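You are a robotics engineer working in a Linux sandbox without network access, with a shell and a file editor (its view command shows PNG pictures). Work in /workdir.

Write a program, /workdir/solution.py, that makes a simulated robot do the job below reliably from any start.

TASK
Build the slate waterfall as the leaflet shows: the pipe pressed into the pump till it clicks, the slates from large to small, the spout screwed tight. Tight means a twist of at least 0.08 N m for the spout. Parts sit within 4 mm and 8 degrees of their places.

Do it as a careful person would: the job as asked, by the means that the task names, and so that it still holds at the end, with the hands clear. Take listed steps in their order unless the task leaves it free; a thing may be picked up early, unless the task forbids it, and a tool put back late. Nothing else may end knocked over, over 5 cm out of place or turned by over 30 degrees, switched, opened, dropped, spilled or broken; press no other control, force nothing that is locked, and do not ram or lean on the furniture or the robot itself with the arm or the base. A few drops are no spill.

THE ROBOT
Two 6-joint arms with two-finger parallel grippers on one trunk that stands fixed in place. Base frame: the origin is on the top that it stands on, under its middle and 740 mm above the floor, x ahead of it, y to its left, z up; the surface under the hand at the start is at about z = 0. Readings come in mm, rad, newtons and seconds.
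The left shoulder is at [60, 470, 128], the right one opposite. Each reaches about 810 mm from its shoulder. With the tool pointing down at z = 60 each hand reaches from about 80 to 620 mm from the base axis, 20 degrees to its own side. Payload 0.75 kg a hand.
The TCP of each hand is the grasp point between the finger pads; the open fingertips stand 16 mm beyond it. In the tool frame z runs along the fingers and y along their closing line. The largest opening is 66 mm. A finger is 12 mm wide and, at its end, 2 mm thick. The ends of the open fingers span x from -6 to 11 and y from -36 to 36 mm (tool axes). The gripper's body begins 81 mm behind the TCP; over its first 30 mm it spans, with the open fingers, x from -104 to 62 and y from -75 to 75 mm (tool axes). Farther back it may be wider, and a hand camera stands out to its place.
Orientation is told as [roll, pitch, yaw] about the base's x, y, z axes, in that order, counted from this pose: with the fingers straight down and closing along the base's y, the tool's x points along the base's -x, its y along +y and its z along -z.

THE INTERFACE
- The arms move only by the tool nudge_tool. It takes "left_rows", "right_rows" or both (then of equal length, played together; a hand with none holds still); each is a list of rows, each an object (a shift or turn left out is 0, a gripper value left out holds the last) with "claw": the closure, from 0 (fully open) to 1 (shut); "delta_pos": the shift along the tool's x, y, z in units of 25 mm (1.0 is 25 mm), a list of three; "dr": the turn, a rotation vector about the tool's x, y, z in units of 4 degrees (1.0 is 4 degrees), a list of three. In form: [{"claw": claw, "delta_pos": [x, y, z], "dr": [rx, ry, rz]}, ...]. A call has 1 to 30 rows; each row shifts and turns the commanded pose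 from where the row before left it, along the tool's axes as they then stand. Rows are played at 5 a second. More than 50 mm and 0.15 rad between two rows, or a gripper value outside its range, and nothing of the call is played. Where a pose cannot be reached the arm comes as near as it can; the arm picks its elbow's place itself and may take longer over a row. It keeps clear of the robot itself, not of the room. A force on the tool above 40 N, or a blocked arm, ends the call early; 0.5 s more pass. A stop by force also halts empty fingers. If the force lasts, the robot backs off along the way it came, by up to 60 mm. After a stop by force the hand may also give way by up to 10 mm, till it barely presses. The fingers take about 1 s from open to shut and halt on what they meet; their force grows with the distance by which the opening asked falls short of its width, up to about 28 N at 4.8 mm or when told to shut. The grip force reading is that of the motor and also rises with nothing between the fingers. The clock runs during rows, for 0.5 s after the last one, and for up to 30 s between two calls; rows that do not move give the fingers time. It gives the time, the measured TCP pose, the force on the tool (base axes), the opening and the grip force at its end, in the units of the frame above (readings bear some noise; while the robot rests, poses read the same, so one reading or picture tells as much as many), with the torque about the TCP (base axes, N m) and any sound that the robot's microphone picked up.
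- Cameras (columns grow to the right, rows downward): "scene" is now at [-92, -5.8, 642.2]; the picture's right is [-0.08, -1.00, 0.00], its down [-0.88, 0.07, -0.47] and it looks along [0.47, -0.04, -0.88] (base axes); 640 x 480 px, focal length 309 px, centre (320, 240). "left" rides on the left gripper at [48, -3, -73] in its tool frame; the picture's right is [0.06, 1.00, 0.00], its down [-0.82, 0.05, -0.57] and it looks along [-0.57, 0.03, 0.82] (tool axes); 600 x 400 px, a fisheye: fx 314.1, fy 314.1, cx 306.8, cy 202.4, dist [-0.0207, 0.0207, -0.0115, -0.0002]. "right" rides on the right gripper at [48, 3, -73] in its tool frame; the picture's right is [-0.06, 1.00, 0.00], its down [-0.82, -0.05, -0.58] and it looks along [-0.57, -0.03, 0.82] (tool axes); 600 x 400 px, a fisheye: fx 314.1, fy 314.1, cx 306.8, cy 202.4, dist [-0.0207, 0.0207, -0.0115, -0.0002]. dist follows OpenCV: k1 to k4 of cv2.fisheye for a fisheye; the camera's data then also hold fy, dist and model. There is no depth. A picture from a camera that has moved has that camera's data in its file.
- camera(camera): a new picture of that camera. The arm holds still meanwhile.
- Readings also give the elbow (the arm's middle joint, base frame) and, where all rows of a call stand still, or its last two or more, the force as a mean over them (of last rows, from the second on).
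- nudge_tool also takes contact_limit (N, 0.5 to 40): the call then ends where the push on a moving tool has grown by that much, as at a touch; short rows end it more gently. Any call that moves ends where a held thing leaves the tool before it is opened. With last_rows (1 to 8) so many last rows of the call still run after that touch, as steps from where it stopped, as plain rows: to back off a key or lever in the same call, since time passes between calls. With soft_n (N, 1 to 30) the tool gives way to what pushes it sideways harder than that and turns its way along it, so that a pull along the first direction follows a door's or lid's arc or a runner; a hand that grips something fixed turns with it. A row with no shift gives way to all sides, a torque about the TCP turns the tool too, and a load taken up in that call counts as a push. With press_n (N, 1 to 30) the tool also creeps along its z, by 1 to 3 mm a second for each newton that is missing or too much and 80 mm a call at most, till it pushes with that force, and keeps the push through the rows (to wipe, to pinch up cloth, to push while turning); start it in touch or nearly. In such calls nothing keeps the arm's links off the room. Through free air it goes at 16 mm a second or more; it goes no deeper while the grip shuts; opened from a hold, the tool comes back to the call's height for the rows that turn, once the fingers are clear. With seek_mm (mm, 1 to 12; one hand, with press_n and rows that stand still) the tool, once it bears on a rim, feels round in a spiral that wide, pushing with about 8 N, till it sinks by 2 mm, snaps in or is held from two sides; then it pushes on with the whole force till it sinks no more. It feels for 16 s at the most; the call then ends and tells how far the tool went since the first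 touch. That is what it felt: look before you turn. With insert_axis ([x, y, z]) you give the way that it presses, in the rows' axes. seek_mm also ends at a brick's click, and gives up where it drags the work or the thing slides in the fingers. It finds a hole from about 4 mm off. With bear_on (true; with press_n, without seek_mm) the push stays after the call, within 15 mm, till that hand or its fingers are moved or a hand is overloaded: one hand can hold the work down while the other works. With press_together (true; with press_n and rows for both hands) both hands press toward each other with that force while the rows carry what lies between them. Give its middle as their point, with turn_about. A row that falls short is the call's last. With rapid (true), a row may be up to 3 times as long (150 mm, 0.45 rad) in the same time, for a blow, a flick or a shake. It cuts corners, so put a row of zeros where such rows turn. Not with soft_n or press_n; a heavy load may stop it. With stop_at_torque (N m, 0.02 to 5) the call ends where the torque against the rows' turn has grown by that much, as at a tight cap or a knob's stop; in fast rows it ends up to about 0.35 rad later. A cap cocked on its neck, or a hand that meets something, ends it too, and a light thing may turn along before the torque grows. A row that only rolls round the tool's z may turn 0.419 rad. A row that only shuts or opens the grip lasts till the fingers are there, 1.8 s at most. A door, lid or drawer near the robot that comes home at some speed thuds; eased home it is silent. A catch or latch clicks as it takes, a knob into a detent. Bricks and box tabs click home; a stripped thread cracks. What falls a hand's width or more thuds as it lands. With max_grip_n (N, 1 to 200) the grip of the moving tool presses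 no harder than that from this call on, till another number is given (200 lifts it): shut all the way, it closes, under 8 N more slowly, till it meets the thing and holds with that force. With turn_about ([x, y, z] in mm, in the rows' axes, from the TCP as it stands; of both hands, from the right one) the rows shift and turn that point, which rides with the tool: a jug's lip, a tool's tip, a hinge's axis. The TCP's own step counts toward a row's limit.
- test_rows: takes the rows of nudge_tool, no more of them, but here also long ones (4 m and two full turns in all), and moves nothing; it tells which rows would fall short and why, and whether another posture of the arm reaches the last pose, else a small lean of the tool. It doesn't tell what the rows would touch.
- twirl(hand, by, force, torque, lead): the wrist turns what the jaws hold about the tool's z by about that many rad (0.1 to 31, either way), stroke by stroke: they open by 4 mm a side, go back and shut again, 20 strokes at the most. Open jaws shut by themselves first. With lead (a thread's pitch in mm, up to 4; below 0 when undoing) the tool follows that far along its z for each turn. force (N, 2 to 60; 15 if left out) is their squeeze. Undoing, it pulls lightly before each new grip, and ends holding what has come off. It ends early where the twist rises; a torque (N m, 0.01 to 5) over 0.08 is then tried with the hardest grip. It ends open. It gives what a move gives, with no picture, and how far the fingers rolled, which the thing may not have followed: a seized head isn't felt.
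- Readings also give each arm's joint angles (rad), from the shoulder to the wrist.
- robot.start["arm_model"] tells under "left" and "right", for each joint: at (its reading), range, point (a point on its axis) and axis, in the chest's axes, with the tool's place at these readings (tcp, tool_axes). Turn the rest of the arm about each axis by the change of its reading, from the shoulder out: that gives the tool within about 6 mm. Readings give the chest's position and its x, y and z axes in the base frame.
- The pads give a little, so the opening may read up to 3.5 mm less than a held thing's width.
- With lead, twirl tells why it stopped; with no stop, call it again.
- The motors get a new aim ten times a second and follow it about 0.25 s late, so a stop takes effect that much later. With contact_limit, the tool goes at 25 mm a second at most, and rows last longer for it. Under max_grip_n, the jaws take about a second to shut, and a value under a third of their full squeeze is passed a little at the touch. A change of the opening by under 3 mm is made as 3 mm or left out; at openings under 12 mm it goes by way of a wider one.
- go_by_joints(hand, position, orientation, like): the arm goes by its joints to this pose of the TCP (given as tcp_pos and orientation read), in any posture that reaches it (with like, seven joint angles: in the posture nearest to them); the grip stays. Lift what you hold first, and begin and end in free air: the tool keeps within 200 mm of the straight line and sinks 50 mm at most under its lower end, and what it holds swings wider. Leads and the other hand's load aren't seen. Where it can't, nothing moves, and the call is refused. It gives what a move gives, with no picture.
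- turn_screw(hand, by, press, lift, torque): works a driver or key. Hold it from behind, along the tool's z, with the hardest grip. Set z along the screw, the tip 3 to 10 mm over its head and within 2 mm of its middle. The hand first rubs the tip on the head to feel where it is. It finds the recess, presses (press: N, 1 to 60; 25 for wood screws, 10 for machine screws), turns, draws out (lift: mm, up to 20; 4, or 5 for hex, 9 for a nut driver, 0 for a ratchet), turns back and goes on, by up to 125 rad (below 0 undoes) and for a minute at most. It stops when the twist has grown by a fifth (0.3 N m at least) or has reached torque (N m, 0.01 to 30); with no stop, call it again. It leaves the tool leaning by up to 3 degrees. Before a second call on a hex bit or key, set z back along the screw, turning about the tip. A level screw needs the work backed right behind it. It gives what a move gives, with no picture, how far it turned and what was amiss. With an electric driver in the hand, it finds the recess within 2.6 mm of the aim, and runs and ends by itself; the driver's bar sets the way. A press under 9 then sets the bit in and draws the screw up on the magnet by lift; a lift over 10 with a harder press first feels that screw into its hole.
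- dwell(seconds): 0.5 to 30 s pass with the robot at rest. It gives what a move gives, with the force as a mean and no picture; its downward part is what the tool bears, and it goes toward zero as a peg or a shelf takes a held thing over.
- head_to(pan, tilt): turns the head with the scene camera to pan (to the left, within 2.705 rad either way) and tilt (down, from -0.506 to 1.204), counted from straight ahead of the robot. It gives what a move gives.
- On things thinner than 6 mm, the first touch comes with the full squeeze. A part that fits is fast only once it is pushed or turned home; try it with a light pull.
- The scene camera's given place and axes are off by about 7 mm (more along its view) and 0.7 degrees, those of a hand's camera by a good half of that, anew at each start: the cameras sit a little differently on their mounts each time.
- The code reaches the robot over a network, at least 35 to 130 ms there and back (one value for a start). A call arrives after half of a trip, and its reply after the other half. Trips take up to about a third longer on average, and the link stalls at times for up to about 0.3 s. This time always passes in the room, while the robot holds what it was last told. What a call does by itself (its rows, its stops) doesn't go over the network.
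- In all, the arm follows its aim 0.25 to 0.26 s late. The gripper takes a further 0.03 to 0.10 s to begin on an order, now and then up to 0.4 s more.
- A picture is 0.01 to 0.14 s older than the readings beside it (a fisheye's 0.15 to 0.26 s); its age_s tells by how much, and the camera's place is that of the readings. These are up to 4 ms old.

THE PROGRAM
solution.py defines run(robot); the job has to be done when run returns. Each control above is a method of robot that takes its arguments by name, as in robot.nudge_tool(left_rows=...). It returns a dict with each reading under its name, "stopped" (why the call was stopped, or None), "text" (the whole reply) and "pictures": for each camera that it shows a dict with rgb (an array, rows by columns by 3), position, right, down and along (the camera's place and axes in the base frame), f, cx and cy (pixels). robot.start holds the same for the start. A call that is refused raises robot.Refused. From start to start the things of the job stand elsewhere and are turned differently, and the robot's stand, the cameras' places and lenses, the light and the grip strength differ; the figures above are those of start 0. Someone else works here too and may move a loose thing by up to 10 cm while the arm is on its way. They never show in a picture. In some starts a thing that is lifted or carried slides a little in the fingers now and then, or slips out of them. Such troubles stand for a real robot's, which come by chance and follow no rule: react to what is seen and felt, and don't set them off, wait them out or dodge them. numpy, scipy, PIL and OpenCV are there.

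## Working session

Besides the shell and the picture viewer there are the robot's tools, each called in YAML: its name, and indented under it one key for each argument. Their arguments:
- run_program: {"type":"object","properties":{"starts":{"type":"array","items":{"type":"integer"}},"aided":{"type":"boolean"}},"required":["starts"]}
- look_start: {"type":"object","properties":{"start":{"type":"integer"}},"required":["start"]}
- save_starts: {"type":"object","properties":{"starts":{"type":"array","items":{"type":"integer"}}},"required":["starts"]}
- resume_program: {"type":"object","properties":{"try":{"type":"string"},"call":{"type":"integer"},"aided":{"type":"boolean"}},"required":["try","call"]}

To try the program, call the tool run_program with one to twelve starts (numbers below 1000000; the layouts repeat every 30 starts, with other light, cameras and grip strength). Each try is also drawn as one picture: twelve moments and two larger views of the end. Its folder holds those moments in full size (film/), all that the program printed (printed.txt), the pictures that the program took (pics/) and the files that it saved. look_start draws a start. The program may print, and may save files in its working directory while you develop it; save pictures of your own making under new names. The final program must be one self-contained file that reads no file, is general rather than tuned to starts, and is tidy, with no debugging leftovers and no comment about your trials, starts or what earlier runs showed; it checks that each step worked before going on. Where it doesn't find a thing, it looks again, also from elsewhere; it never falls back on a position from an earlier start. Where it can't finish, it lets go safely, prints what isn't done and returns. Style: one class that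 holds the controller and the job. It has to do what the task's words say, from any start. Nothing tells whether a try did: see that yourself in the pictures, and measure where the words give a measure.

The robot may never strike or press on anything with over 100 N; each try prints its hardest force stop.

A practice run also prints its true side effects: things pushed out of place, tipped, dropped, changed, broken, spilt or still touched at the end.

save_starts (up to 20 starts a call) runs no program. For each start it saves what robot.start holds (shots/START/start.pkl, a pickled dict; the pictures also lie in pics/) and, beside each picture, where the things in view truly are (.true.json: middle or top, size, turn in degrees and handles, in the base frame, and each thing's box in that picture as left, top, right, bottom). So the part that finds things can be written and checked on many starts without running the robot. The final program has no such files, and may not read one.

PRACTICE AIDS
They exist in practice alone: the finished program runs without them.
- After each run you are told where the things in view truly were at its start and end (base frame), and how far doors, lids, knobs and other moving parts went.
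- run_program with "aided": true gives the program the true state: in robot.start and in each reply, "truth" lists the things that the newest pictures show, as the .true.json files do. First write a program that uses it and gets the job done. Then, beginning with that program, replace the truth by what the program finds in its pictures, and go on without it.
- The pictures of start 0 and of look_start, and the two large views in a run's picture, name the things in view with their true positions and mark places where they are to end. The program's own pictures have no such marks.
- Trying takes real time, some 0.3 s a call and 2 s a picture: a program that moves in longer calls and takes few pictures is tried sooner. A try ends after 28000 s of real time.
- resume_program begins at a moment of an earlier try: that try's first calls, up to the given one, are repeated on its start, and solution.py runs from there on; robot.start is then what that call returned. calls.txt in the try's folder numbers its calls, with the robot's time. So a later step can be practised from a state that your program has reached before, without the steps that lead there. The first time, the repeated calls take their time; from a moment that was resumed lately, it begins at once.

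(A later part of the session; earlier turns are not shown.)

```bash
cd /workdir; ./st 079_start337 079_start342 | grep -v "confirm -> False" | head -70 | cut -c1-260; ./lg 079_start342 | sed -n '/==== spout/,$p' | cut -c1-240 | head -120
```

```text
## 079_start337 not done: spout rec 8 tests 561 END t=3263 cpu=105 pics=209 mem=482 
 411 REPLY  None ['heard: snap']
 775 put_down (375.0 -25.0 0.0 y0.0 t0.0)
1034 TROUBLE in pick the fingers didn't get the large slate
1292 put_down (375.0 -25.0 0.0 y90.0 t0.0)
1504 put_down (400.0 0.0 0.0 y90.0 t0.0)
2179 review -> FAULT sits off its place
2179 TROUBLE in complete the spout sits off its place
2370 TROUBLE in complete the spout is loose
2562 TROUBLE in complete the spout is loose
2684 review -> FAULT sits off its place
2684 TROUBLE in complete the spout sits off its place
2878 TROUBLE in complete the spout is loose
3067 TROUBLE in complete the spout is loose
3252 TROUBLE in complete the spout is loose
pump:117 jacket:197 pipe:300 deck:427 cup:511 cup:645 largest:736 spacer:881 large:981 large:1042 spacer:1119 middle:1265 spacer:1398 small:1465 spacer:1594 smallest:1677 spout:1745 spout:2182 spout:2373 spout:2565 spout:2686 spout:2881 spout:3069 
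## 079_start342 not done: spout rec 7 tests 143 END t=2485 cpu=96 pics=215 mem=442 
 420 REPLY  None ['heard: snap']
 508 ease_in -> True(307.9 -11.1 45.5 y-89.5 t0.2)
1978 TROUBLE in stroke the fingers didn't get the spout
2043 REPLY  stopped in row 2 (right hand): the held thing left the tool []
2043 TROUBLE in stroke the right arm was stopped: stopped in row 2 (right hand): the held thing left the tool
2107 TROUBLE in stroke the fingers didn't get the spout
2172 TROUBLE in stroke the fingers didn't get the spout
2292 review -> FAULT sits off its place
2292 TROUBLE in complete the spout sits off its place
2382 review -> FAULT sits off its place
2382 TROUBLE in complete the spout sits off its place
2474 review -> FAULT sits off its place
2474 TROUBLE in complete the spout sits off its place
pump:165 jacket:252 pipe:312 deck:436 cup:527 cup:630 largest:697 spacer:773 large:908 spacer:1000 middle:1137 spacer:1204 small:1329 spacer:1390 smallest:1552 spout:1614 spout:1984 spout:2047 spout:2112 spout:2178 spout:2295 spout:2385 
1614 install ======== spout
1621 confirm -> True right spout (422.3 -386.4 0.0 y0.0 t0.0) 1.91 #960 true spout [418.0, -386.0, 15.0] y-139
1621 pick spout right lean 18 w 25 cost 0.5 from (422.3 -386.4 0.0 y30.0 t0.0) to (308.5 -10.3 180.0 y60.2 t0.0)
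1628 closely spout joint #961 0.89 alone #963 0.88  moved [ 0.1 -0.1 -0.1] [0. 0. 0.]
1635 steps 48:-1.3,-0.2,-1.1|3 38:-1.2,0.1,-0.7|2 30:0.2,-0.9,-0.5|1 23:0.0,-0.2,0.5|3 17:-0.6,-0.1,-0.1|2 12:-0.6,-0.3,-0.2|2 8:-0.6,-0.5,-0.5|2
1642 check_hold -> #965 sup 0.83 moved [ 0.  -0.8  0.2] [ 0.3  0.  -0. ] at (422.4 -386.3 100.9 y30.2 t0.2) w23.8
1642 pick -> width 23.8
1642 place right
1648 check_hold -> #966 sup 0.82 moved [ 0. -0. -0.] [ 0.  0. -0.] at (308.4 -9.9 207.7 y60.4 t0.2) w23.8
1648 fit#967 check_guide basin sup 0.97 seen 0.28 n60 moved [-0.2 -0.1  0.1] [0.  0.  0.1]
1648 fit#968 check_guide pipe sup 0.83 seen 0.26 n28 moved [ 0.1 -0.   0. ] [0. 0. 0.]
1652 lower -> 208:-1.1,-0.5,-2.5|2 202:-0.6,-0.5,-1.7|2 197:0.9,-0.7,-0.9|2 193:0.6,-0.7,0.1|1 190:0.1,0.1,-1.0|2
1655 enter -> True after 4 steps: 189:0.0,-0.1,-0.3|0 186:0.3,0.4,-1.2|2 182:-0.3,-0.4,0.4|3 180:0.2,0.7,0.3|2
1657 lower -> CONTACT 178:0.3,0.5,1.8|3 175:0.5,1.0,4.7|5
1657 insert -> True rel (1.1 0.0 6.7 y-0.0 t0.7)
1672 measure -> deck seen True #974 sup 0.93 rel (0.3 0.2 45.5 y179.8 t0.2)
1672 measure -> smallest slate seen True #982 sup 0.92 rel (1.0 -0.3 163.8 y-89.9 t0.9)
1672 measure -> spout seen True #1001 sup 0.91 rel (0.3 -0.8 180.3 y-30.0 t0.2)
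1672 inspect -> right basin (308.0 -10.9 0.1 y90.1 t0.0) true waterfall basin [305.0, -10.0, 28.0] y-90
1672 review -> None
1672 plan_regrip -> right lean 24 w 25 cost 4.3 from (308.7 -10.5 180.4 y60.1 t0.2) to False
1682 closely spout joint #1002 0.89 alone #1004 0.87  moved [-0. -0. -0.] [0. 0. 0.]
1709 stroke -> 3 8 7 7 9 6 4 7 4 7 4 7
1718 steps 186:0.2,0.1,0.2|3 184:-0.2,0.0,-1.8|1 184:0.1,-0.3,-1.2|-3
1732 steps 184:0.8,0.4,-1.5|1 184:0.7,0.3,-1.5|1 184:0.6,0.2,-1.4|1 184:-0.4,-0.2,-1.9|-0 184:-0.1,0.2,-1.8|2 184:-0.5,0.1,-1.9|1 184:-1.1,-0.2,-1.8|1 184:-0.7,0.3,-1.6|1 184:-0.9,0.4,-1.6|2 184:-1.4,0.3,-2.0|0 184:-1.5,0.4,-2.0|1 184:-1.6,
1733 stroke -> 2 2 2 4 1 1 3 -1 4 -2 -0 2
1742 steps 186:-0.4,1.1,-0.1|1 184:-0.6,0.4,0.9|3
1756 steps 184:0.0,-0.1,1.3|3 184:-0.1,-0.0,1.0|4 184:0.1,0.2,1.0|3 184:-0.3,-0.2,0.7|2 184:-0.2,-0.4,0.7|4 184:-0.5,-0.1,0.6|3 184:-0.2,-0.1,0.6|0 184:-0.3,0.0,0.6|0 184:0.0,0.2,0.7|1 184:-0.0,0.1,0.6|0 184:-0.1,0.2,0.6|0 184:-0.3,0.1,0.5|
1757 stroke -> 1 3 1 3 2 3 2 3 3 0 4 4
1767 steps 186:0.4,0.3,0.3|3 184:0.6,-0.1,1.6|2 184:0.8,0.1,1.4|2 184:0.4,-0.4,1.3|0
1781 steps 184:0.5,-0.2,1.3|3 184:0.1,-0.4,1.2|3 184:-0.4,-0.0,1.2|3 184:-0.4,-0.0,1.2|3 184:-0.9,-0.0,1.3|3 184:-0.4,0.1,1.4|2 184:-0.5,-0.2,1.3|-0 184:-0.7,0.2,1.3|0 184:-0.4,0.2,1.2|-0 184:-0.4,0.5,1.1|-0 184:-1.4,0.5,0.8|0 184:-0.5,0.8,
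1782 stroke -> -0 3 1 1 -2 2 3 1 1 2 1 2
1791 steps 186:-0.3,0.4,-0.6|3 184:-0.3,0.4,1.1|3
1805 steps 184:0.2,-0.9,0.3|2 184:0.0,-0.7,0.2|3 184:-0.3,-0.8,0.2|3 184:-0.2,-0.3,0.1|2 184:-0.4,-0.6,0.0|2 184:-0.4,0.1,0.1|4 184:-0.8,-0.3,0.3|-0 184:-0.4,-0.1,0.3|-0 184:-0.7,0.0,0.2|0 184:-0.6,0.4,0.2|-0 184:-0.8,0.6,0.2|0 184:-1.0,0.4
1806 stroke -> 3 -1 3 4 2 0 -1 -0 1 -0 -1 5
1816 steps 186:-0.2,0.3,0.0|2 184:0.3,0.6,1.6|4 184:0.3,0.5,1.7|3 184:0.3,0.2,1.2|3
1831 steps 184:0.2,0.0,0.3|2 184:0.0,0.2,0.2|2 184:0.0,0.2,0.0|2 184:-0.0,-0.2,0.0|3 184:0.2,-0.2,-0.1|2 184:-0.5,-0.5,0.1|-1 184:0.1,-0.1,0.0|-0 184:0.2,0.4,0.1|-0 184:-0.1,0.1,-0.0|0 184:-0.1,-0.1,0.0|1 184:-0.2,0.4,-0.1|-0 184:-0.5,0.1,-
1832 stroke -> 2 3 -2 4 5 2 1 3 1 2 5 5
1842 steps 186:-0.4,0.5,-1.2|2 184:-0.3,-0.6,-1.8|-1 184:0.4,-0.0,1.9|-4 184:0.6,0.3,2.0|3
1857 steps 184:0.6,-0.2,0.6|3 184:0.2,-0.5,0.7|3 184:0.3,-0.6,0.6|1 184:-0.2,-0.2,0.6|4 184:-0.3,-0.4,0.6|1 184:-0.1,0.0,0.6|2 184:-0.1,0.1,0.6|0 184:-0.1,0.5,0.4|0 184:-0.1,0.2,0.4|-1 184:-1.0,0.6,0.2|-0 184:-1.2,0.8,0.2|0 184:-0.7,0.9,0.1
1858 stroke -> 1 1 4 -1 1 1 4 1 2 1 6 7
1866 steps 186:-0.1,0.4,-0.2|3 184:-0.1,0.2,0.0|2
1881 steps 184:0.5,-0.1,0.0|3 184:0.3,-0.2,0.1|2 184:0.2,-0.1,0.0|2 184:-0.1,0.3,-0.2|2 184:-0.1,-0.5,-0.1|1 184:-0.2,-0.0,-0.1|1 184:-0.6,-0.5,-0.3|0 184:-1.3,0.1,-0.4|-0 184:-0.7,0.2,-0.4|-0 184:-0.3,0.5,-0.3|-0 184:-0.7,0.6,-0.4|0 184:-0
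1882 stroke -> 0 2 -2 2 3 -1 3 2 0 -0 4 7
1890 steps 186:0.1,0.8,-0.6|2 184:-0.2,0.4,0.3|2
1905 steps 184:0.1,-0.2,0.7|3 184:-0.3,-0.1,0.6|3 184:-0.0,0.3,0.6|3 184:-0.3,0.1,0.8|2 184:-0.3,0.0,0.8|3 184:-0.8,-0.2,0.6|1 184:-0.5,-0.2,0.6|0 184:-0.6,0.1,0.6|-0 184:-0.3,0.0,0.6|0 184:0.0,0.2,0.4|0 184:0.4,0.3,0.4|-0 184:-0.4,0.5,0.4|
1906 stroke -> 3 0 -1 3 1 2 3 1 0 1 3 2
1914 steps 186:0.3,-0.0,-0.7|2 184:0.6,-0.4,1.1|3
1928 steps 184:0.4,-0.6,1.4|2 184:0.1,-0.6,1.3|3 184:-0.4,-0.3,1.2|4 184:-0.2,-0.3,1.2|3 184:-0.6,-0.2,1.2|3 184:-0.0,-0.1,1.2|3 184:-0.1,-0.5,1.2|0 184:-0.4,-0.1,1.2|-0 184:-0.5,0.2,1.2|1 184:-0.8,0.3,0.9|-0 184:-0.8,0.6,0.8|-0 184:-0.8,0.
1930 stroke -> -0 1 0 3 2 1 -3 5 2 -0 5 4
1938 steps 186:-0.0,0.5,-1.4|2 184:0.5,-0.3,-0.7|2
1953 steps 184:0.5,-0.2,0.5|3 184:0.1,-0.2,0.5|3 184:-0.2,-0.2,0.5|3 184:-0.2,-0.4,0.4|4 184:-0.3,-0.1,0.4|2 184:-0.7,-0.3,0.7|2 184:-0.5,-0.4,0.6|-0 184:-0.6,-0.2,0.6|-0 184:-0.2,0.3,0.6|-0 184:-0.3,0.4,0.5|-0 184:-0.7,0.6,0.4|-1 184:-0.9,
1954 stroke -> 1 -2 -5 -2 -1 0 -0 -0 3 4 6 19
1962 steps 186:-0.1,0.4,-0.9|3 184:0.3,-0.2,0.0|3
1968 steps 184:0.2,-0.6,-0.2|2 184:0.9,-1.6,0.1|3 184:0.8,-1.9,0.5|2 184:0.5,-6.1,0.7|4
1970 stroke -> 24 4 2 0
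1976 steps 186:0.3,0.3,0.1|2 184:0.1,-0.0,0.6|3
1978 TROUBLE in stroke the fingers didn't get the spout
1978 recover 
1984 install ======== spout
1995 measure -> deck seen True #1011 sup 0.92 rel (1.3 0.9 45.3 y-179.9 t0.4)
1995 measure -> smallest slate seen True #1027 sup 0.52 rel (2.5 1.4 163.5 y-50.2 t0.4)
1995 measure -> spout seen True #1036 sup 0.87 rel (6.5 4.2 176.1 y-30.0 t2.4)
1995 inspect -> right basin (308.2 -10.9 -0.0 y90.2 t0.0) true waterfall basin [305.0, -10.0, 28.0] y-90
1995 review -> None
1995 plan_regrip -> right lean 18 w 25 cost 4.9 from (303.9 -4.4 176.1 y60.1 t2.4) to False
2003 closely spout joint #1040 0.93 alone #1041 0.92  moved [ 0.  -0.1 -0. ] [0. 0. 0.]
2029 stroke -> 6 7 2 9 1 7 2 9 6 7 6 5
2038 steps 186:-0.1,0.5,-0.6|2 184:0.2,0.1,-3.4|3 184:0.3,-0.6,-0.3|-3
2043 REPLY nudge_tool stopped in row 2 (right hand): the held thing left the tool; the commanded pose is now the measured one []
2043 TROUBLE in stroke the right arm was stopped: stopped in row 2 (right hand): the held thing left the tool; the commanded pose is now the measured one
2043 recover 
2047 install ======== spout
2057 measure -> deck seen True #1048 sup 0.92 rel (1.2 1.0 45.3 y-179.9 t0.2)
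2057 measure -> smallest slate seen True #1062 sup 0.51 rel (2.2 2.1 163.3 y-51.4 t0.7)
2057 measure -> spout seen True #1073 sup 0.89 rel (6.7 5.0 176.2 y-30.0 t2.1)
2057 inspect -> right basin (308.1 -10.8 0.0 y90.1 t0.0) true waterfall basin [305.0, -10.0, 28.0] y-90
2057 review -> None
2057 plan_regrip -> right lean 30 w 25 cost 5.3 from (303.1 -4.0 176.3 y60.1 t2.1) to False
2067 closely spout joint #1077 0.94 alone #1079 0.95  moved [-0.1 -0.1 -0. ] [0. 0. 0.]
2096 stroke -> 3 4 10 10 6 6 3 8 8 8 2 10
2104 steps 186:-0.2,0.0,0.3|4 184:0.1,0.6,-0.2|2
2107 TROUBLE in stroke the fingers didn't get the spout
2107 recover 
2112 install ======== spout
2123 measure -> deck seen True #1085 sup 0.91 rel (1.2 0.9 45.2 y-179.9 t0.1)
2123 measure -> smallest slate seen True #1099 sup 0.50 rel (2.9 1.0 162.3 y-55.3 t0.2)
2123 measure -> spout seen True #1110 sup 0.89 rel (6.6 4.9 176.1 y-30.0 t2.2)
2123 inspect -> right basin (308.1 -10.6 -0.0 y90.2 t0.0) true waterfall basin [305.0, -10.0, 28.0] y-90
2123 review -> None
2123 plan_regrip -> right lean 38 w 25 cost 5.9 from (303.2 -4.0 176.1 y60.2 t2.2) to False
2132 closely spout joint #1114 0.92 alone #1115 0.94  moved [ 0.  -0.1 -0. ] [0. 0. 0.]
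2160 stroke -> 8 3 4 6 7 4 3 5 5 8 5 7
2169 steps 186:-0.4,0.5,0.4|2 184:0.4,0.6,-3.4|2 184:-0.8,-0.2,-1.4|-3 184:0.2,-0.6,-0.4|-2
2172 TROUBLE in stroke the fingers didn't get the spout
2172 recover 
2178 install ======== spout
2189 measure -> deck seen True #1122 sup 0.92 rel (1.2 0.9 45.3 y-179.9 t0.2)
2189 measure -> smallest slate seen True #1136 sup 0.55 rel (2.4 1.5 162.2 y-51.4 t0.3)
2189 measure -> spout seen True #1146 sup 0.87 rel (6.0 5.9 176.2 y-30.0 t2.2)
2189 inspect -> right basin (308.1 -10.8 -0.0 y90.2 t0.0) true waterfall basin [305.0, -10.0, 28.0] y-90
2189 review -> None
2212 measure -> deck seen True #1155 sup 0.94 rel (0.7 1.0 45.1 y179.9 t0.1)
2212 measure -> smallest slate seen True #1165 sup 0.60 rel (4.4 0.7 162.2 y-95.3 t0.5)
2212 measure -> spout seen True #1180 sup 0.89 rel (5.4 6.3 176.0 y-30.0 t2.6)
2212 inspect -> left basin (307.8 -10.4 0.1 y90.3 t0.0) true waterfall basin [305.0, -10.0, 28.0] y-90
2212 plan_regrip -> left lean 24 w 25 cost 6.1 from (301.5 -5.1 176.1 y-59.7 t2.6) to False
2221 closely spout joint #1183 0.82 alone #1186 0.87  moved [-0.1  0.1 -0.1] [0. 0. 0.]
2246 stroke -> 3 9 2 4 1 5 4 6 5 9
2254 steps 187:-0.8,-0.3,2.0|2 185:-0.2,-0.6,-0.5|2
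2259 steps 185:0.3,0.3,-0.4|2 185:-0.6,-0.1,-0.5|2 185:-1.2,-0.1,-0.5|3
2261 stroke -> 13 14 23
2267 tighten -> True
2279 measure -> deck seen True #1192 sup 0.90 rel (0.7 1.0 45.3 y179.9 t0.2)
2279 measure -> smallest slate seen True #1199 sup 0.62 rel (3.3 4.1 163.6 y-100.8 t0.6)
2279 measure -> spout seen True #1214 sup 0.93 rel (1.4 4.3 175.6 y-30.0 t1.4)
2279 inspect -> left basin (307.9 -10.4 0.0 y90.3 t0.0) true waterfall basin [305.0, -10.0, 28.0] y-90
2292 measure -> deck seen True #1225 sup 0.94 rel (0.7 0.8 45.1 y180.0 t0.1)
2292 measure -> smallest slate seen True #1233 sup 0.87 rel (1.6 4.3 163.0 y-88.8 t1.0)
2292 measure -> spout seen True #1250 sup 0.88 rel (1.5 4.4 175.5 y-30.0 t0.9)
```

```bash
cd /workdir && ./lg 079_start337 | sed -n '/==== spout/,$p' | grep -v "^ *[0-9]* steps" | cut -c1-200 | head -110
```

```text
1745 install ======== spout
1750 confirm -> True right spout (193.1 -49.8 0.0 y0.0 t0.0) 1.92 #1139
1776 measure -> pipe seen True #1145 sup 0.89 rel (-0.1 -0.3 26.0 y-149.1 t0.5)
1776 measure -> deck seen True #1164 sup 0.92 rel (-0.5 0.2 45.2 y179.7 t0.1)
1776 measure -> smallest slate seen True #1173 sup 0.95 rel (-1.5 -1.7 163.2 y-88.7 t1.2)
1776 inspect -> left basin (223.7 179.7 -0.1 y157.4 t0.0) true waterfall basin [218.0, 177.0, 28.0] y157
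1781 confirm -> True left spout (197.7 -49.1 0.0 y0.0 t0.0) 1.93 #1186
1781 pick spout left lean 24 w 25 cost 0.6 from (197.7 -49.1 0.0 y-75.0 t0.0) to (224.0 179.2 180.0 y-53.7 t0.0)
1788 closely spout joint #1187 0.91 alone #1189 0.89  moved [ 0.1 -0.4 -0.8] [0. 0. 0.]
1801 check_hold -> #1191 sup 0.87 moved [ 0.  -0.6  0.1] [ 0.1 -0.  -0. ] at (197.8 -48.6 97.3 y-74.9 t0.5) w24.1
1801 pick -> width 24.1
1801 place left
1807 check_hold -> #1192 sup 0.87 moved [-0. -0. -0.] [-0.  0. -0.] at (226.2 181.2 207.0 y-52.3 t0.4) w24.1
1807 fit#1193 check_guide basin sup 0.95 seen 0.18 n38 moved [-0.  -0.   0.1] [0. 0. 0.]
1807 fit#1194 check_guide pipe sup 0.77 seen 0.26 n28 moved [0.7 0.  0. ] [0. 0. 0.]
1811 lower -> 208:-0.3,0.9,-1.5|0 202:-0.8,0.4,0.1|2 197:-0.2,-0.2,-1.0|0 193:-0.3,-0.1,1.0|1 190:-0.5,0.5,-0.9|2
1814 enter -> True after 3 steps: 189:0.7,0.2,-0.9|-1 186:0.0,-0.3,-0.3|2 182:-0.3,-0.1,-0.5|2
1816 lower -> CONTACT 181:-0.1,-0.4,-0.0|2 178:0.3,-1.4,2.0|5 175:0.9,-2.4,5.0|10
1816 insert -> True rel (2.4 -0.7 7.0 y-0.0 t0.8)
1831 measure -> deck seen True #1200 sup 0.88 rel (-0.6 0.2 45.4 y179.8 t0.1)
1831 measure -> smallest slate seen True #1213 sup 0.93 rel (-1.8 -0.5 163.9 y-89.1 t1.2)
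1831 measure -> spout seen True #1227 sup 0.84 rel (-1.0 -0.1 180.2 y150.0 t0.6)
1831 inspect -> left basin (223.6 179.9 0.0 y157.3 t0.0) true waterfall basin [218.0, 177.0, 28.0] y157
1831 review -> None
1831 plan_regrip -> left lean 24 w 25 cost 2.6 from (224.6 179.6 180.2 y-52.7 t0.6) to False
1840 closely spout joint #1228 0.87 alone #1231 0.85  moved [ 0.   0.1 -0. ] [0. 0. 0.]
1877 stroke -> 5 5 8 6 5 2 7 4 7 6 4 7 3 4 6 6 6 1 3 2
1914 stroke -> 5 3 0 -1 -0 3 0 0 4 0 -1 1 2 -1 1 2 1 -3 1 0
1950 stroke -> -0 5 1 2 4 -2 -2 -2 1 3 -0 -2 4 1 1 4 2 3 -1 2
1987 stroke -> 2 2 -1 3 -1 1 -0 1 -2 1 -2 6 4 1 -1 -0 -3 7 2 1
2023 stroke -> -2 2 -2 -1 -4 3 -3 1 -2 3 0 1 -1 1 1 -1 -1 2 -1 1
2060 stroke -> 3 -0 4 4 4 -1 -0 2 1 2 1 2 -1 -1 0 -1 -0 -1 5 5
2096 stroke -> -2 3 2 -1 4 -5 4 2 4 1 3 1 2 -1 1 -1 2 1 8 16
2117 stroke -> 18 10 -3 8 13
2132 stroke -> 15 0 7 10
2144 stroke -> 3 29
2155 tighten -> True
2167 measure -> deck seen True #1237 sup 0.94 rel (-1.0 -0.9 45.2 y180.0 t0.1)
2167 measure -> smallest slate seen True #1249 sup 0.92 rel (-2.6 -4.4 163.3 y-96.3 t1.0)
2167 measure -> spout seen True #1261 sup 0.86 rel (-2.2 -4.5 175.6 y150.0 t1.3)
2167 inspect -> left basin (223.9 180.0 -0.0 y157.4 t0.0) true waterfall basin [218.0, 177.0, 28.0] y157
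2179 measure -> deck seen True #1270 sup 0.94 rel (-1.0 -0.8 45.2 y-180.0 t0.1)
2179 measure -> smallest slate seen True #1281 sup 0.94 rel (-2.4 -4.4 163.5 y-96.3 t1.0)
2179 measure -> spout seen True #1293 sup 0.87 rel (-2.0 -4.5 175.7 y150.0 t1.7)
2179 inspect -> left basin (223.8 180.1 0.0 y157.4 t0.0) true waterfall basin [218.0, 177.0, 28.0] y157
2179 review -> FAULT sits off its place
2179 TROUBLE in complete the spout sits off its place
2179 recover 
2182 install ======== spout
2194 measure -> deck seen True #1303 sup 0.95 rel (-0.9 -0.9 45.3 y180.0 t0.2)
2194 measure -> smallest slate seen True #1312 sup 0.92 rel (-2.4 -4.5 163.4 y-97.2 t1.0)
2194 measure -> spout seen True #1327 sup 0.89 rel (-2.0 -4.5 175.6 y150.0 t1.5)
2194 inspect -> left basin (224.0 179.9 0.0 y157.4 t0.0) true waterfall basin [218.0, 177.0, 28.0] y157
2194 review -> None
2194 plan_regrip -> left lean 18 w 25 cost 3.2 from (227.6 183.4 175.7 y-52.6 t1.5) to False
2202 closely spout joint #1331 0.87 alone #1333 0.86  moved [0.  0.2 0. ] [0. 0. 0.]
2240 stroke -> 6 7 5 7 4 4 5 5 2 3 3 5 2 6 6 8 6 3 3 6
2259 stroke -> 2 10 6
2271 stroke -> 4 10
2283 stroke -> 3 10
2293 stroke -> 10 9
2304 stroke -> 15 11
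2315 stroke -> 5 10
2326 stroke -> 9 11
2338 stroke -> 1 15 9
2349 stroke -> 9 13
2359 tighten -> False
2370 measure -> deck seen True #1340 sup 0.93 rel (-1.1 -0.9 45.3 y180.0 t0.4)
2370 measure -> smallest slate seen True #1350 sup 0.84 rel (-2.6 -4.6 162.7 y-102.5 t1.0)
2370 measure -> spout seen True #1363 sup 0.87 rel (-1.9 -5.1 175.6 y150.0 t1.6)
2370 inspect -> left basin (223.9 179.9 0.0 y157.4 t0.0) true waterfall basin [218.0, 177.0, 28.0] y157
2370 review -> None
2370 TROUBLE in complete the spout is loose
2370 recover 
2373 install ======== spout
2385 measure -> deck seen True #1373 sup 0.94 rel (-1.0 -0.9 45.3 y180.0 t0.2)
2385 measure -> smallest slate seen True #1383 sup 0.87 rel (-2.5 -4.8 163.1 y-101.6 t1.2)
2385 measure -> spout seen True #1396 sup 0.86 rel (-2.1 -5.0 175.7 y150.0 t1.4)
2385 inspect -> left basin (223.9 180.1 0.0 y157.4 t0.0) true waterfall basin [218.0, 177.0, 28.0] y157
2385 review -> None
2385 plan_regrip -> left lean 30 w 25 cost 3.6 from (227.8 183.9 175.8 y-52.6 t1.4) to False
2393 closely spout joint #1401 0.92 alone #1403 0.89  moved [-0.1  0.1 -0. ] [0. 0. 0.]
2432 stroke -> 5 4 6 5 5 2 5 5 3 2 7 4 1 4 5 6 5 6 5 5
2449 stroke -> -0 9
2461 stroke -> -1 13 13
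2473 stroke -> 5 13
2483 stroke -> 5 10
2494 stroke -> 6 12
2506 stroke -> -0 8
2517 stroke -> -1 5
2528 stroke -> 0 13
2540 stroke -> 3 9
2550 tighten -> False
2562 measure -> deck seen True #1410 sup 0.94 rel (-0.9 -0.9 45.3 y-180.0 t0.1)
2562 measure -> smallest slate seen True #1418 sup 0.90 rel (-1.9 -4.8 163.1 y-105.2 t1.1)
2562 measure -> spout seen True #1434 sup 0.86 rel (-1.2 -5.1 175.5 y150.0 t1.3)
2562 inspect -> left basin (224.2 179.9 0.0 y157.3 t0.0) true waterfall basin [218.0, 177.0, 28.0] y157
2562 review -> None
2562 TROUBLE in complete the spout is loose
2562 recover 
2565 install ======== spout
2576 measure -> deck seen True #1443 sup 0.94 rel (-0.9 -0.8 45.1 y180.0 t0.2)
2576 measure -> smallest slate seen True #1451 sup 0.93 rel (-1.7 -4.7 163.1 y-105.9 t1.0)
2576 measure -> spout seen True #1466 sup 0.87 rel (-1.1 -4.9 175.5 y150.0 t1.5)
2576 inspect -> left basin (224.0 180.0 0.0 y157.4 t0.0) true waterfall basin [218.0, 177.0, 28.0] y157
2576 review -> None
2576 plan_regrip -> left lean 10 w 25 cost 4.2 from (226.9 184.2 175.5 y-52.6 t1.5) to False
2584 closely spout joint #1472 0.88 alone #1474 0.87  moved [-0.   0.1  0. ] [0. 0. 0.]
2621 stroke -> 3 6 5 2 7 6 3 4 8 8 4 6 5 9 7 8 4 6 3 6
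2639 stroke -> 6 13
```

```bash
cd /workdir && for r in runs/07[269]_* runs/075_*; do echo "## $(basename $r)"; ./lg $(basename $r) | grep -E "stroke ->|tighten ->" | tail -4 | cut -c1-150; done 2>/dev/null | head -190
```

```text
## 072_start305
## 072_start308
1709 stroke -> 3 4 2 1 -1 2 -1 -1 2 3 2 -0 1 -1 -1 2 -2 3 -5 -1
1743 stroke -> 1 3 -3 6 -1 3 -0 -2 2 0 2 1 2 2 -0 0 4 0 10 13
1761 stroke -> 14 25
1771 tighten -> True
## 072_start309
1913 stroke -> 2 6 2 5 6 2 7 2 2 2 2 2 0 4 7 3 2 5 -0 3
1948 stroke -> 1 2 1 3 1 2 5 3 1 5 3 0 0 2 1 5 3 5 10 15
1965 stroke -> 19 26
1975 tighten -> True
## 072_start310
1741 stroke -> -1 -3 -1 2 -0 -0 0 -1 3 1 1 4
1766 stroke -> -2 0 0 0 3 -1 -1 2 1 -2 9 14
1781 stroke -> 20 26
1788 tighten -> True
## 072_start311
1933 stroke -> 4 4 -4 -2 -3 2 -5 -3 2 2 -2 3 2 3 -0 -6 -4 -0 -1 3
1968 stroke -> -4 -2 0 -0 2 -4 1 -3 -0 -4 3 1 0 -1 3 2 -1 1 5 11
1986 stroke -> 17 13 17
1995 tighten -> True
## 072_start312
1945 stroke -> 3 2 2 3 3 2 1 2 2 2 0 9
1970 stroke -> 0 4 0 3 -2 -0 3 3 -0 3 10 15
1984 stroke -> 14 26
1991 tighten -> True
## 072_start313
1840 stroke -> 0 -0 3 3 2 1 5 1 5 3 -1 2 1 1 3 3 1 -0 2 -2
1875 stroke -> 1 1 1 3 -3 2 1 1 0 3 1 1 1 1 3 6 4 1 11 17
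1892 stroke -> 38
1902 tighten -> True
## 072_start314
1784 stroke -> 1 3 1 3 0 0 -1 -2
1804 stroke -> 0 2 0 2 4 4 8 15
1816 stroke -> 29
1824 tighten -> True
## 076_start323
2028 stroke -> -1 1 2 -3 -1 4 0 0 1 -2 1 0 3 -0 1 -2 5 2 2 -1
2062 stroke -> -1 -1 1 1 -1 3 1 2 -1 -0 0 -0 2 -1 -1 2 -0 -1 7 11
2080 stroke -> 15 32
2090 tighten -> True
## 076_start324
1765 stroke -> 5 2 1 3 4 3 3 -0 7 3 6 4 -0 1 3 4 -1 1 3 1
1801 stroke -> 3 -0 2 0 5 3 5 3 4 4 4 -0 1 3 2 0 1 3 7 12
1819 stroke -> 17 17
1829 tighten -> True
## 076_start325
## 076_start326
1694 stroke -> 6 3 7 6 4 4 3 2 4 2
1716 stroke -> 5 0 4 5 1 -1 3 7 9 21
1731 stroke -> 18 18
1739 tighten -> True
## 076_start327
## 076_start328
1926 stroke -> 2 1 1 1 1 5 1 4 0 0 2 4 -1 0 3 4 5 5 3 1
1961 stroke -> 2 2 0 3 2 3 0 -1 -5 4 -0 6 0 3 3 -0 -0 2 5 14
1977 stroke -> 26
1987 tighten -> True
## 076_start329
1840 stroke -> -2 3 -0 2 -1 1 -1 4 3 3 3 3 3 5 4 0 -3 0 0 0
1878 stroke -> 6 3 -0 3 -2 1 4 -0 1 2 3 2 2 -1 4 3 1 1 7 12
1897 stroke -> 19 29
1908 tighten -> True
## 076_start335
1849 stroke -> 2 -0 1 5 -0 1 -2 1 0 2 3 3 4 0 4 1 -2 1 0 3
1884 stroke -> 2 2 3 5 4 1 0 2 2 -1 7 2 1 5 3 0 0 2 9 13
1902 stroke -> 12 18 15
1911 tighten -> True
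## 079_start336
2430 stroke -> 2 4 -2 5 -1 3 5 2 4 1 2 -0 2 4 3 4 2 6 4 3
2465 stroke -> 4 6 4 2 2 -0 2 3 -1 0 1 4 3 2 3 1 3 -0 12 14
2483 stroke -> 18 26
2493 tighten -> True
## 079_start337
3210 stroke -> 3 7
3222 stroke -> 2 8
3232 stroke -> 13 11
3241 tighten -> False
## 079_start338
1840 stroke -> 4 0 3 0 4 -0 6 5 5 2 2 5
1864 stroke -> -1 -1 2 -0 1 1 4 2 5 7 14 17
1878 stroke -> 21 36
1885 tighten -> True
## 079_start339
2058 stroke -> 2 1 -1 1 -0 1 -0 2 4 1 -1 -1 7 1 4 -1 2 2 -1 1
2094 stroke -> -3 2 -3 0 -1 1 1 3 5 1 1 0 -2 3 5 -0 4 3 11 12
2112 stroke -> 11 21
2122 tighten -> True
## 079_start340
1684 stroke -> 3 -2 1 2 0 -2 -1 3 -3 2
1705 stroke -> -3 -1 -2 -2 -2 3 1 -1 7 16
1719 stroke -> 22 20
1726 tighten -> True
## 079_start341
2090 stroke -> 2 -1 0 1 1 -0 4 -0 0 -2 1 2 3 3 1 -1 5 6 -1 3
2126 stroke -> 4 4 4 6 1 3 3 2 2 -0 -0 0 3 2 3 5 5 4 13 16
2144 stroke -> 26 15
2154 tighten -> True
## 079_start342
2359 tighten -> True
2429 stroke -> 6 5 4 6 5 3 3 5 9 6
2442 stroke -> 27
2450 tighten -> True
## 079_start343
1814 stroke -> -2 -1 3 -1 -2 -0 -2 7 0 -2 -1 0 0 3 3 2 0 -1 3 -1
1849 stroke -> -2 5 2 3 -1 -1 5 4 4 -2 2 -1 1 4 1 1 4 1 8 14
1866 stroke -> 33
1876 tighten -> True
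## 075_start315
2453 stroke -> 5 1 2 3 4 1 3 4 2 5 1 -1 5 -1 3 1 3 1 1 7
2491 stroke -> -1 2 4 3 1 3 -2 2 1 4 6 3 -2 2 4 6 -1 2 11 11
2509 stroke -> 25 13
2519 tighten -> True
## 075_start316
1751 stroke -> 0 1 1 3 1 5 3 1 2 6 5 2 -4 4 5 5 2 -0 2 3
1787 stroke -> 2 1 0 7 5 4 -1 4 3 6 3 6 1 1 1 3 1 4 7 13
1804 stroke -> 23 25
1814 tighten -> True
## 075_start317
2214 stroke -> 1 3 -1 6 3 3 3 -0 3 -1 2 1 1 2 2 5 0 3 -1 1
2250 stroke -> 3 2 3 8 3 5 7 3 2 -1 -1 -1 3 5 3 1 5 5 10 15
2268 stroke -> 25 24
2278 tighten -> True
## 075_start318
1763 stroke -> 2 2 4 3 8 1 3 1 4 1 1 1 -1 2 4 -1 1 2 -3 2
1799 stroke -> 4 7 4 2 2 1 0 3 -1 4 5 5 0 3 3 1 -2 3 10 19
1816 stroke -> 12 35
1826 tighten -> True
## 075_start319
1821 stroke -> -2 2 1 3 2 3 3 -1
1839 stroke -> 1 3 2 3 0 5 6 14
1853 stroke -> 12 31
1860 tighten -> True
## 075_start320
1970 stroke -> 3 -3 5 3 2 4 4 3 2 5 7 3
1995 stroke -> -0 0 3 5 0 -1 5 6 1 4 13 18
2010 stroke -> 21 27
2018 tighten -> True
## 075_start321
1848 stroke -> 8 -0 2 3 1 3 2 1 4 4 1 2 2 1 3 2 5 2 4 3
1885 stroke -> 5 -0 -1 7 3 2 2 5 2 2 -0 1 4 2 3 1 3 5 8 11
1902 stroke -> 15 20
1912 tighten -> True
## 075_start322
1914 stroke -> 1 -4 1 -2 2 6 -1 4 -0 0 -1 -5 -3 -1 1 2 -0 -1 -1 -2
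1949 stroke -> -1 -1 -1 -1 1 -1 -1 -4 -5 -2 0 3 -2 4 0 1 3 1 8 11
1968 stroke -> 13 32
1978 tighten -> True
```

```bash
cd /workdir && cat src/c_parts.py; ./lg 079_start337 | sed -n '/^2096 stroke/,/^2155/p' | cut -c1-400;  ./lg 079_start337 | grep -E "measure -> (pump|pipe|jacket)|insert|snap|press_home" | head -20 | cut -c1-200
```

```text
# ---------------------------------------------------------------- the kit
# A part's frame has its origin under its middle and x along its length.

def level(outline, z):
    return np.c_[outline, np.broadcast_to(z, len(outline))]


def make_shape(size, colour, patch, edges, profile=(), middle=None, tint=None, matt=True, shade=(-2, 2), details=(),
               leafy=False, rough=0.0):
    """`colour` is the part's redness and blueness beside the table's, and `shade` the range of its brightness.
    `patch` holds points of that colour; the fringe round the part holds points that lack it.
    `details` are edges that show only from close by. The symmetry is the number of yaws at which it looks the same."""
    outline = circle(size[0] + 16, count=12) if profile else loop(rectangle(size[0] + 14, size[1] + 14), 0)[::4, :2]
    return Record(size=size, colours=np.float32(colour).reshape(-1, 2), shade=shade, patch=patch,
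                  fringe=level(outline, patch[:, 2].mean()), edges=np.vstack(edges), details=details, rough=rough,
                  profile=profile, round=bool(profile), symmetry=24 if profile else 2, lay=np.eye(4),
                  middle=size[2] if middle is None else middle, tint=None if tint is None else np.array(tint),
                  matt=matt, leafy=leafy)


def make_fallen(shape, height, slope=0.0, spin=0.0, edges=(), profile=(), patch=None, symmetry=1):
    """A part as it lies on its side, with its middle at this height and x toward its top.
    More of its edges and profile may show then."""
    lay = make_pose(height * UP, turn(1, math.pi / 2 - slope)) @ upright(0, 0, -shape.size[2] / 2, spin)
    fallen = make_shape(tuple(np.abs(lay[:3, :3].round()) @ shape.size), shape.colours,
                        apply(lay, shape.patch) if patch is None else patch, [shape.edges, *edges], middle=height,
                        matt=False, leafy=shape.leafy, rough=shape.rough)
    fallen.lay, fallen.profile, fallen.symmetry = lay, [*shape.profile, *profile], symmetry
    return fallen


def frame_points(length, width, z):
    return loop(rectangle(length, width), z)[::3, :3]


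def make_slate(rank, covered=False):
    """A slate's lower edge stands in for its hole where that is covered."""
    length, width = 124 - 18 * rank, 56 - 4 * rank
    patch = level(np.vstack([oval(length * share, width * share)[::6] for share in (0.5, 0.8)]), 10)
    second = loop(oval(length - 1, width - 0.5), 0.5, -1, rough=0.8) if covered else hole(circle(13.6), 9.3)
    return make_shape((length, width, 10), SLATE_COLOURS[rank], patch,
                      [loop(oval(length - 1.5, width - 1), 9.5, rough=0.8), second], shade=(-1.1, 0.6))


def make_pipe(lowest, middle, foot=(), rough=0.0):
    """The pipe as it shows above the height `lowest`."""
    joints = np.linspace(lowest, 146, 5)
    profile = [(5.85, low, 5.85, high) for low, high in zip(joints, joints[1:])] + [(3.8, 149, 3.8, 157)]
    return make_shape((12, 12, 158), (0.23, -0.53), level(np.zeros((12, 2)), np.linspace(65, 150, 12)),
                      [loop(circle(6.6), 157.8, rough=0.4), *foot], profile, middle, matt=False, rough=rough)


def make_cup(foot):
    patch = level(np.vstack([circle(10, count=6), circle(22, count=12)]), 52)
    return make_shape((38, 38, 66), (-0.58, -0.8), patch, [loop(circle(38), 38), hole(circle(34.5), 38), foot],
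                      [(14, 0, 17, 25), (19, 29, 19, 37)], middle=37, matt=False, leafy=True)


def make_spacer(*bore):
    patch = np.vstack([level(circle(19, count=8), z) for z in (8, 14)])
    return make_shape((24, 24, 14), [(0.36, -0.22), (0.24, -0.45)], patch,
                      [loop(circle(23.8), 14), *bore, loop(circle(24), 0, -1, rough=0.7)], [(12, 0, 12, 14)])


def make_leaflet():
    """Its origin is the middle of the sheet's foot; the sheet leans back toward x."""
    edges = loop(rectangle(303, 426) + (151.5, 0), 0, rough=2.5)
    edges[:, :12] = (edges[:, :12].reshape(-1, 4, 3) @ LEAFLET_TILT.T * [[1], [1], [1], [0]]).reshape(-1, 12)
    patch, fringe = ((frame_points(303 + extra, 426 + extra, 0) + (151.5, 0, 0)) @ LEAFLET_TILT.T
                     for extra in (-14, 40))
    shape = make_shape((100, 100, 263), (-0.18, 0.23), patch, [edges], middle=0, shade=(0.25, 2))
    shape.fringe = fringe
    return shape


LEAFLET_TILT = turn(1, math.radians(-60))
LEAFLET_CORNERS = np.array([(x, y, z) for x, z in ((8, 15), (152, 263), (152, 0)) for y in (-215, 215)])
SLATES = ("largest slate", "large slate", "middle slate", "small slate", "smallest slate")
SLATE_COLOURS = ((-0.26, 0.32), (-0.14, 0.34), (-0.28, 0.22), (-0.2, 0.26), (-0.24, 0.32))
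CUP_HOLES = ((78, 46), (-78, -46))
DECK_DOTS = [(x, y) for x in range(-90, 91, 20) for y in range(-60, 61, 20)
             if norm(np.array([(0, 0), *CUP_HOLES]) - (x, y)).min() > 25]
SHAPES = {
    "leaflet": make_leaflet(),
    "basin": make_shape((220, 160, 56), (-0.7, 0.28), frame_points(205, 145, 50),
                        [box_edges(220, 160, 56), hole(rectangle(210, 150), 56)], tint=(-1, 0.6, 0.4)),
    "pump": make_shape((40, 32, 34), (-0.18, 0.23), frame_points(30, 22, 34),
                       [box_edges(40, 32, 34), hole(circle(13), 34)], shade=(-1.6, 0.3)),
    "jacket": make_shape((58, 50, 26), (-0.76, 0.6), frame_points(50, 42, 26),
                         [box_edges(58, 50, 26), hole(rectangle(42, 34), 26)]),
    "pipe": make_pipe(30, 12),
    "held pipe": make_pipe(3, 43, [loop(circle(11.7), 2, -1)] * 2, rough=0.5),
    "built pipe": make_pipe(18, 0),
    "stand": make_shape((44, 44, 30), (-0.16, 0.14), frame_points(32, 32, 30), [box_edges(44, 44, 30)],
                        matt=False),
    "deck": make_shape((208, 148, 21), (-0.16, 0.14), np.vstack([frame_points(90, 70, 6), frame_points(192, 132, 6)]),
                       [loop(rectangle(208, 148), 6), loop(circle(27.2), 21.2), hole(circle(13.3), 21.4),
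                        *(hole(circle(35, centre), 6) for centre in CUP_HOLES)], middle=6, shade=(-0.4, 0.9),
                       details=[hole(circle(4, dot), 6)[::3] for dot in DECK_DOTS]),
    "cup": make_cup(loop(circle(28), 0, -1, rough=0.5)),
    "built cup": make_cup(loop(circle(38), 29.5, -1, rough=0.5)),
    "spacer": make_spacer(hole(circle(14.4), 14)),
    "held spacer": make_spacer(),
    "spout": make_shape((25, 25, 29), (0.14, -0.55), level(circle(16, count=12), 13),
                        [loop(circle(14), 29), hole(circle(7.5), 29), loop(circle(25), 11.5, rough=0.4),
                         loop(circle(25), 0, -1, rough=0.7)], [(12.5, 0, 12.5, 11.5)], middle=20, matt=False),
    **{name: make_slate(rank) for rank, name in enumerate(SLATES)},
    "built smallest slate": make_slate(4, covered=True),
}
FALLEN = {"fallen pipe": make_fallen(SHAPES["held pipe"], 6, patch=frame_points(140, 7, 6)),
          "fallen cup": make_fallen(SHAPES["cup"], 19), "tipped cup": make_fallen(SHAPES["cup"], 20, slope=0.19),
          "fallen spacer": make_fallen(SHAPES["spacer"], 12, edges=[loop(circle(14.4)[::-1], 0, -1)], symmetry=2),
          **{name: make_fallen(SHAPES["spout"], height, slope, edges=[loop(circle(8.5)[::-1], 0, -1)],
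                               profile=[(6.3, 16, 5, 23)])
             for name, height, slope in (("fallen spout", 12.5, 0), ("tipped spout", 11, -0.3))},
          "fallen pump": make_fallen(SHAPES["pump"], 16, spin=math.pi / 2, patch=frame_points(24, 30, 32)),
          "tipped pump": make_fallen(SHAPES["pump"], 20, patch=frame_points(24, 22, 40)),
          "upturned pump": make_fallen(SHAPES["pump"], 17, -math.pi / 2, patch=frame_points(30, 22, 34), symmetry=2)}
# A leaning spout is one that is set down nearly upright; it settles on its foot.
SHAPES.update({**FALLEN, "leaning spout": make_fallen(SHAPES["spout"], 17.5, slope=1.27)})
KIT = {"pump": 1, "jacket": 1, "pipe": 1, "deck": 1, "cup": 2, "spacer": 4, "spout": 1,
       **{name: 1 for name in SLATES}}


def make_step(kind, z, entry, guide, xy=(0, 0), yaw=0, proud=0.0):
    """A part's place in the basin's frame, the height at which it meets its guide, and that guide.
    The hand lowers it to `rest`; it sinks, or is pressed or screwed down, for the last `proud` mm."""
    return Record(kind=kind, place=upright(*xy, z, math.radians(yaw)), entry=entry, guide=guide, rest=z + proud)


PIPE_FOOT = 26
PIPE_SHOULDER = PIPE_FOOT + 148
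PIPE_TOP = PIPE_FOOT + 158
STEPS = [make_step("pump", 6, 12, "basin"), make_step("jacket", 12, 40, "pump"),
         make_step("pipe", PIPE_FOOT, 40, "pump", proud=1.2), make_step("deck", 46, PIPE_SHOULDER, "pipe"),
         *(make_step("cup", 23, 52, "deck", xy, proud=10) for xy in CUP_HOLES),
         *(step for rank, yaw in enumerate((0, 60, 120, 20)) for step in (
             make_step(SLATES[rank], 67 + 24 * rank, PIPE_SHOULDER, "pipe", yaw=yaw),
             make_step("spacer", 77 + 24 * rank, PIPE_SHOULDER, "pipe"))),
         make_step(SLATES[4], 163, PIPE_SHOULDER, "pipe", yaw=90), make_step("spout", 173, PIPE_TOP, "pipe", proud=7)]
INTO_STAND = make_step("pipe", 5, 30, "stand")


def make_hold(tip, depth, ways, squeeze=200, leans=(24, 30, 38, 18, 10, 0, 46, -12, -24)):
    """How a part is gripped: the fingertips' height above its foot, how far up the pads it is held, the force,
    and the hand's leans. Each of the `ways` is the hand's heading (degrees from the part's length), the width
    between the fingers, and perhaps the x and y at which they grip, if not at the part's middle."""
    return Record(tip=tip, depth=depth, ways=ways, squeeze=squeeze, leans=leans)


HOLDS = {"pump": make_hold(14, 9, [(0, 32), (90, 40)]), "jacket": make_hold(7, 9, [(0, 50)], squeeze=9),
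         "pipe": make_hold(31, 12, [(0, 12)], leans=(41,)),
         "stud": make_hold(150.5, 4, [(0, 8)], leans=(0, 10, 18, 26, 34, -12)),
         "deck": make_hold(9, 6, [(heading, 28) for heading in range(0, 180, 15)], leans=(41,)),
         "cup": make_hold(22, 10.5, [(0, 38)], squeeze=15), "spacer": make_hold(2.5, 6, [(0, 24)]),
         "spout": make_hold(1.5, 5, [(0, 25)]),
         **{name: make_hold(1.5, 4.5, [(0, SHAPES[name].size[1])]) for name in SLATES},
         **{name: make_hold(tip, depth, [(heading, SHAPES[name].size[1], x) for heading in (0, 180)], squeeze,
                            leans=(-44, -38, -24, 0, 24, 38, 46))
            for name, (tip, depth, x, squeeze) in zip([*FALLEN, "leaning spout"], (
                (0.8, 3.5, -36, 200), (8.5, 10.5, 0, 15), (9.5, 10.5, 0, 15), (4.7, 6, 2.5, 200), (5.5, 5, -6, 200),
                (6, 5, -6, 200), (7, 9, 0, 200), (11, 9, 0, 200), (8, 9, 0, 200), (4, 5, -2, 200)))}}
# What it is reckoned to cost to go on from a pump that has yet to be turned up on the table.
DETOURS = {"fallen pump": 15, "tipped pump": 15, "upturned pump": 30}
# Holds that only do for moving a part out of a tight spot: the jacket by a wall, a fallen pump crosswise,
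# a slate askew or by its hole.
ASKEW = ([(12, 60)], [(20, 59)], [(30, 59)], [(25, 52), (45, 58)], [(35, 46), (65, 51), (90, 52)])
MAKESHIFTS = {"jacket": make_hold(11, 9, [(0, 8, 0, 21), (0, 8, 0, -21), (90, 8, 25, 0), (90, 8, -25, 0)], squeeze=9),
              **{name: make_hold(12, 9, [(90, SHAPES[name].size[0]), (-90, SHAPES[name].size[0])]) for name in DETOURS},
              **{name: make_hold(1.5, 4.5, [(side * heading, width) for heading, width in ways for side in (1, -1)])
                 for name, ways in zip(SLATES, ASKEW)}}
HOOK = make_hold(6.3, 6, [(heading, 0) for heading in range(0, 180, 15)], leans=(38, 30, 46))


def make_grip(hold, lean, heading, width, x=0, y=0):
    """One way to hold a part; its pose is the tool's in the part's frame."""
    slant = math.radians(lean)
    axes = tool_axes(math.radians(heading), slant)
    height = hold.tip + hold.depth * math.cos(slant) + max(5.5 * math.sin(slant), -3.5 * math.sin(slant))
    return Record(pose=make_pose((x, y, height) - axes @ (2.5, 0, 16 - hold.depth), axes), lean=lean,
                  squeeze=hold.squeeze, width=width, cost=abs(lean - hold.leans[0]) / 40 + math.hypot(x, y) / 25)


def rolled(grip, kind, after):
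    """The same grip in the frame that the part has once it lies, or stands, as the kind `after`."""
    return Record(**{**vars(grip), "pose": SHAPES[after].lay @ inverse(SHAPES[kind].lay) @ grip.pose})


def standing(kind):
    return kind if kind in KIT else kind.split()[-1]


def righter(kind):
    """What a fallen part is after a quarter turn toward standing."""
    return {"upturned pump": "tipped pump", "tipped spout": "leaning spout"}.get(kind, standing(kind))


def stances(kind, pose):
    """The poses in which a part looks the same."""
    return [pose @ upright(0, 0, 0, yaw) for yaw in np.linspace(0, 2 * math.pi, SHAPES[kind].symmetry, endpoint=False)]


def nearest_stance(kind, pose, like):
    return min(stances(kind, pose), key=lambda stance: abs(wrap(yaw_of(stance) - yaw_of(like))))


2096 stroke -> -2 3 2 -1 4 -5 4 2 4 1 3 1 2 -1 1 -1 2 1 8 16
2107 steps 185:0.2,0.3,-0.2|1 183:-0.2,0.6,-0.8|1
2115 steps 183:-0.4,0.6,-0.9|-4 183:-0.6,-0.3,-0.7|-2 183:-1.3,-0.4,-0.3|-4 183:-1.5,-0.2,0.0|-1 183:-2.7,0.1,0.4|1
2117 stroke -> 18 10 -3 8 13
2124 steps 185:0.6,-0.2,-0.2|1 183:0.6,-0.1,1.3|2 183:0.4,0.2,0.3|1
2130 steps 183:-0.2,-0.4,0.0|-1 183:-0.7,-0.7,0.4|2 183:-1.7,-0.7,0.5|5 183:-3.7,-0.4,0.8|3
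2132 stroke -> 15 0 7 10
2138 steps 185:0.4,0.4,-0.6|2 183:0.5,0.5,0.0|2
2142 steps 183:-1.0,-0.3,-0.8|-4 183:-1.3,-0.7,-0.5|-2
2144 stroke -> 3 29
2155 tighten -> True
 182 insert -> True rel (0.5 -0.7 -0.7 y-0.1 t0.5)
 197 measure -> pump seen True #126 sup 0.89 rel (0.1 -0.7 6.2 y-179.1 t0.4)
 287 insert -> True rel (1.0 -0.4 -0.8 y-0.1 t0.5)
 300 measure -> pump seen True #150 sup 0.96 rel (0.8 -0.7 6.5 y-179.4 t0.9)
 300 measure -> jacket seen True #151 sup 0.99 rel (-0.3 0.5 12.3 y-179.3 t0.3)
 371 insert -> True rel (1.5 -1.0 -0.1 y0.0 t0.6)
 387 measure -> pipe seen True #193 sup 0.91 rel (-0.3 -0.9 27.0 y-149.1 t0.3)
 411 REPLY nudge_tool None ['heard: snap']
 415 press_home -> True
 427 measure -> pipe seen True #227 sup 0.89 rel (-0.5 -0.1 26.2 y-149.1 t0.0)
 494 insert -> True rel (0.9 -0.5 -0.6 y0.1 t0.3)
 511 measure -> pipe seen True #254 sup 0.91 rel (-0.2 -0.6 26.0 y-149.1 t0.2)
 583 measure -> pipe seen True #332 sup 0.90 rel (-0.5 0.0 26.7 y-149.1 t0.2)
 630 insert -> True rel (1.2 0.4 7.8 y-0.0 t0.4)
 645 measure -> pipe seen True #361 sup 0.92 rel (-0.5 -0.4 26.4 y-149.1 t0.1)
 678 measure -> pipe seen True #399 sup 0.94 rel (-0.2 -0.5 25.9 y-149.1 t0.2)
 720 insert -> True rel (0.5 -1.2 7.6 y0.0 t0.3)
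 736 measure -> pipe seen True #444 sup 0.93 rel (-0.5 -0.4 26.0 y-149.1 t0.1)
 867 insert -> True rel (2.1 -1.1 -0.0 y-0.1 t0.8)
 881 measure -> pipe seen True #491 sup 0.86 rel (-0.5 -0.5 26.5 y-149.1 t1.1)
```

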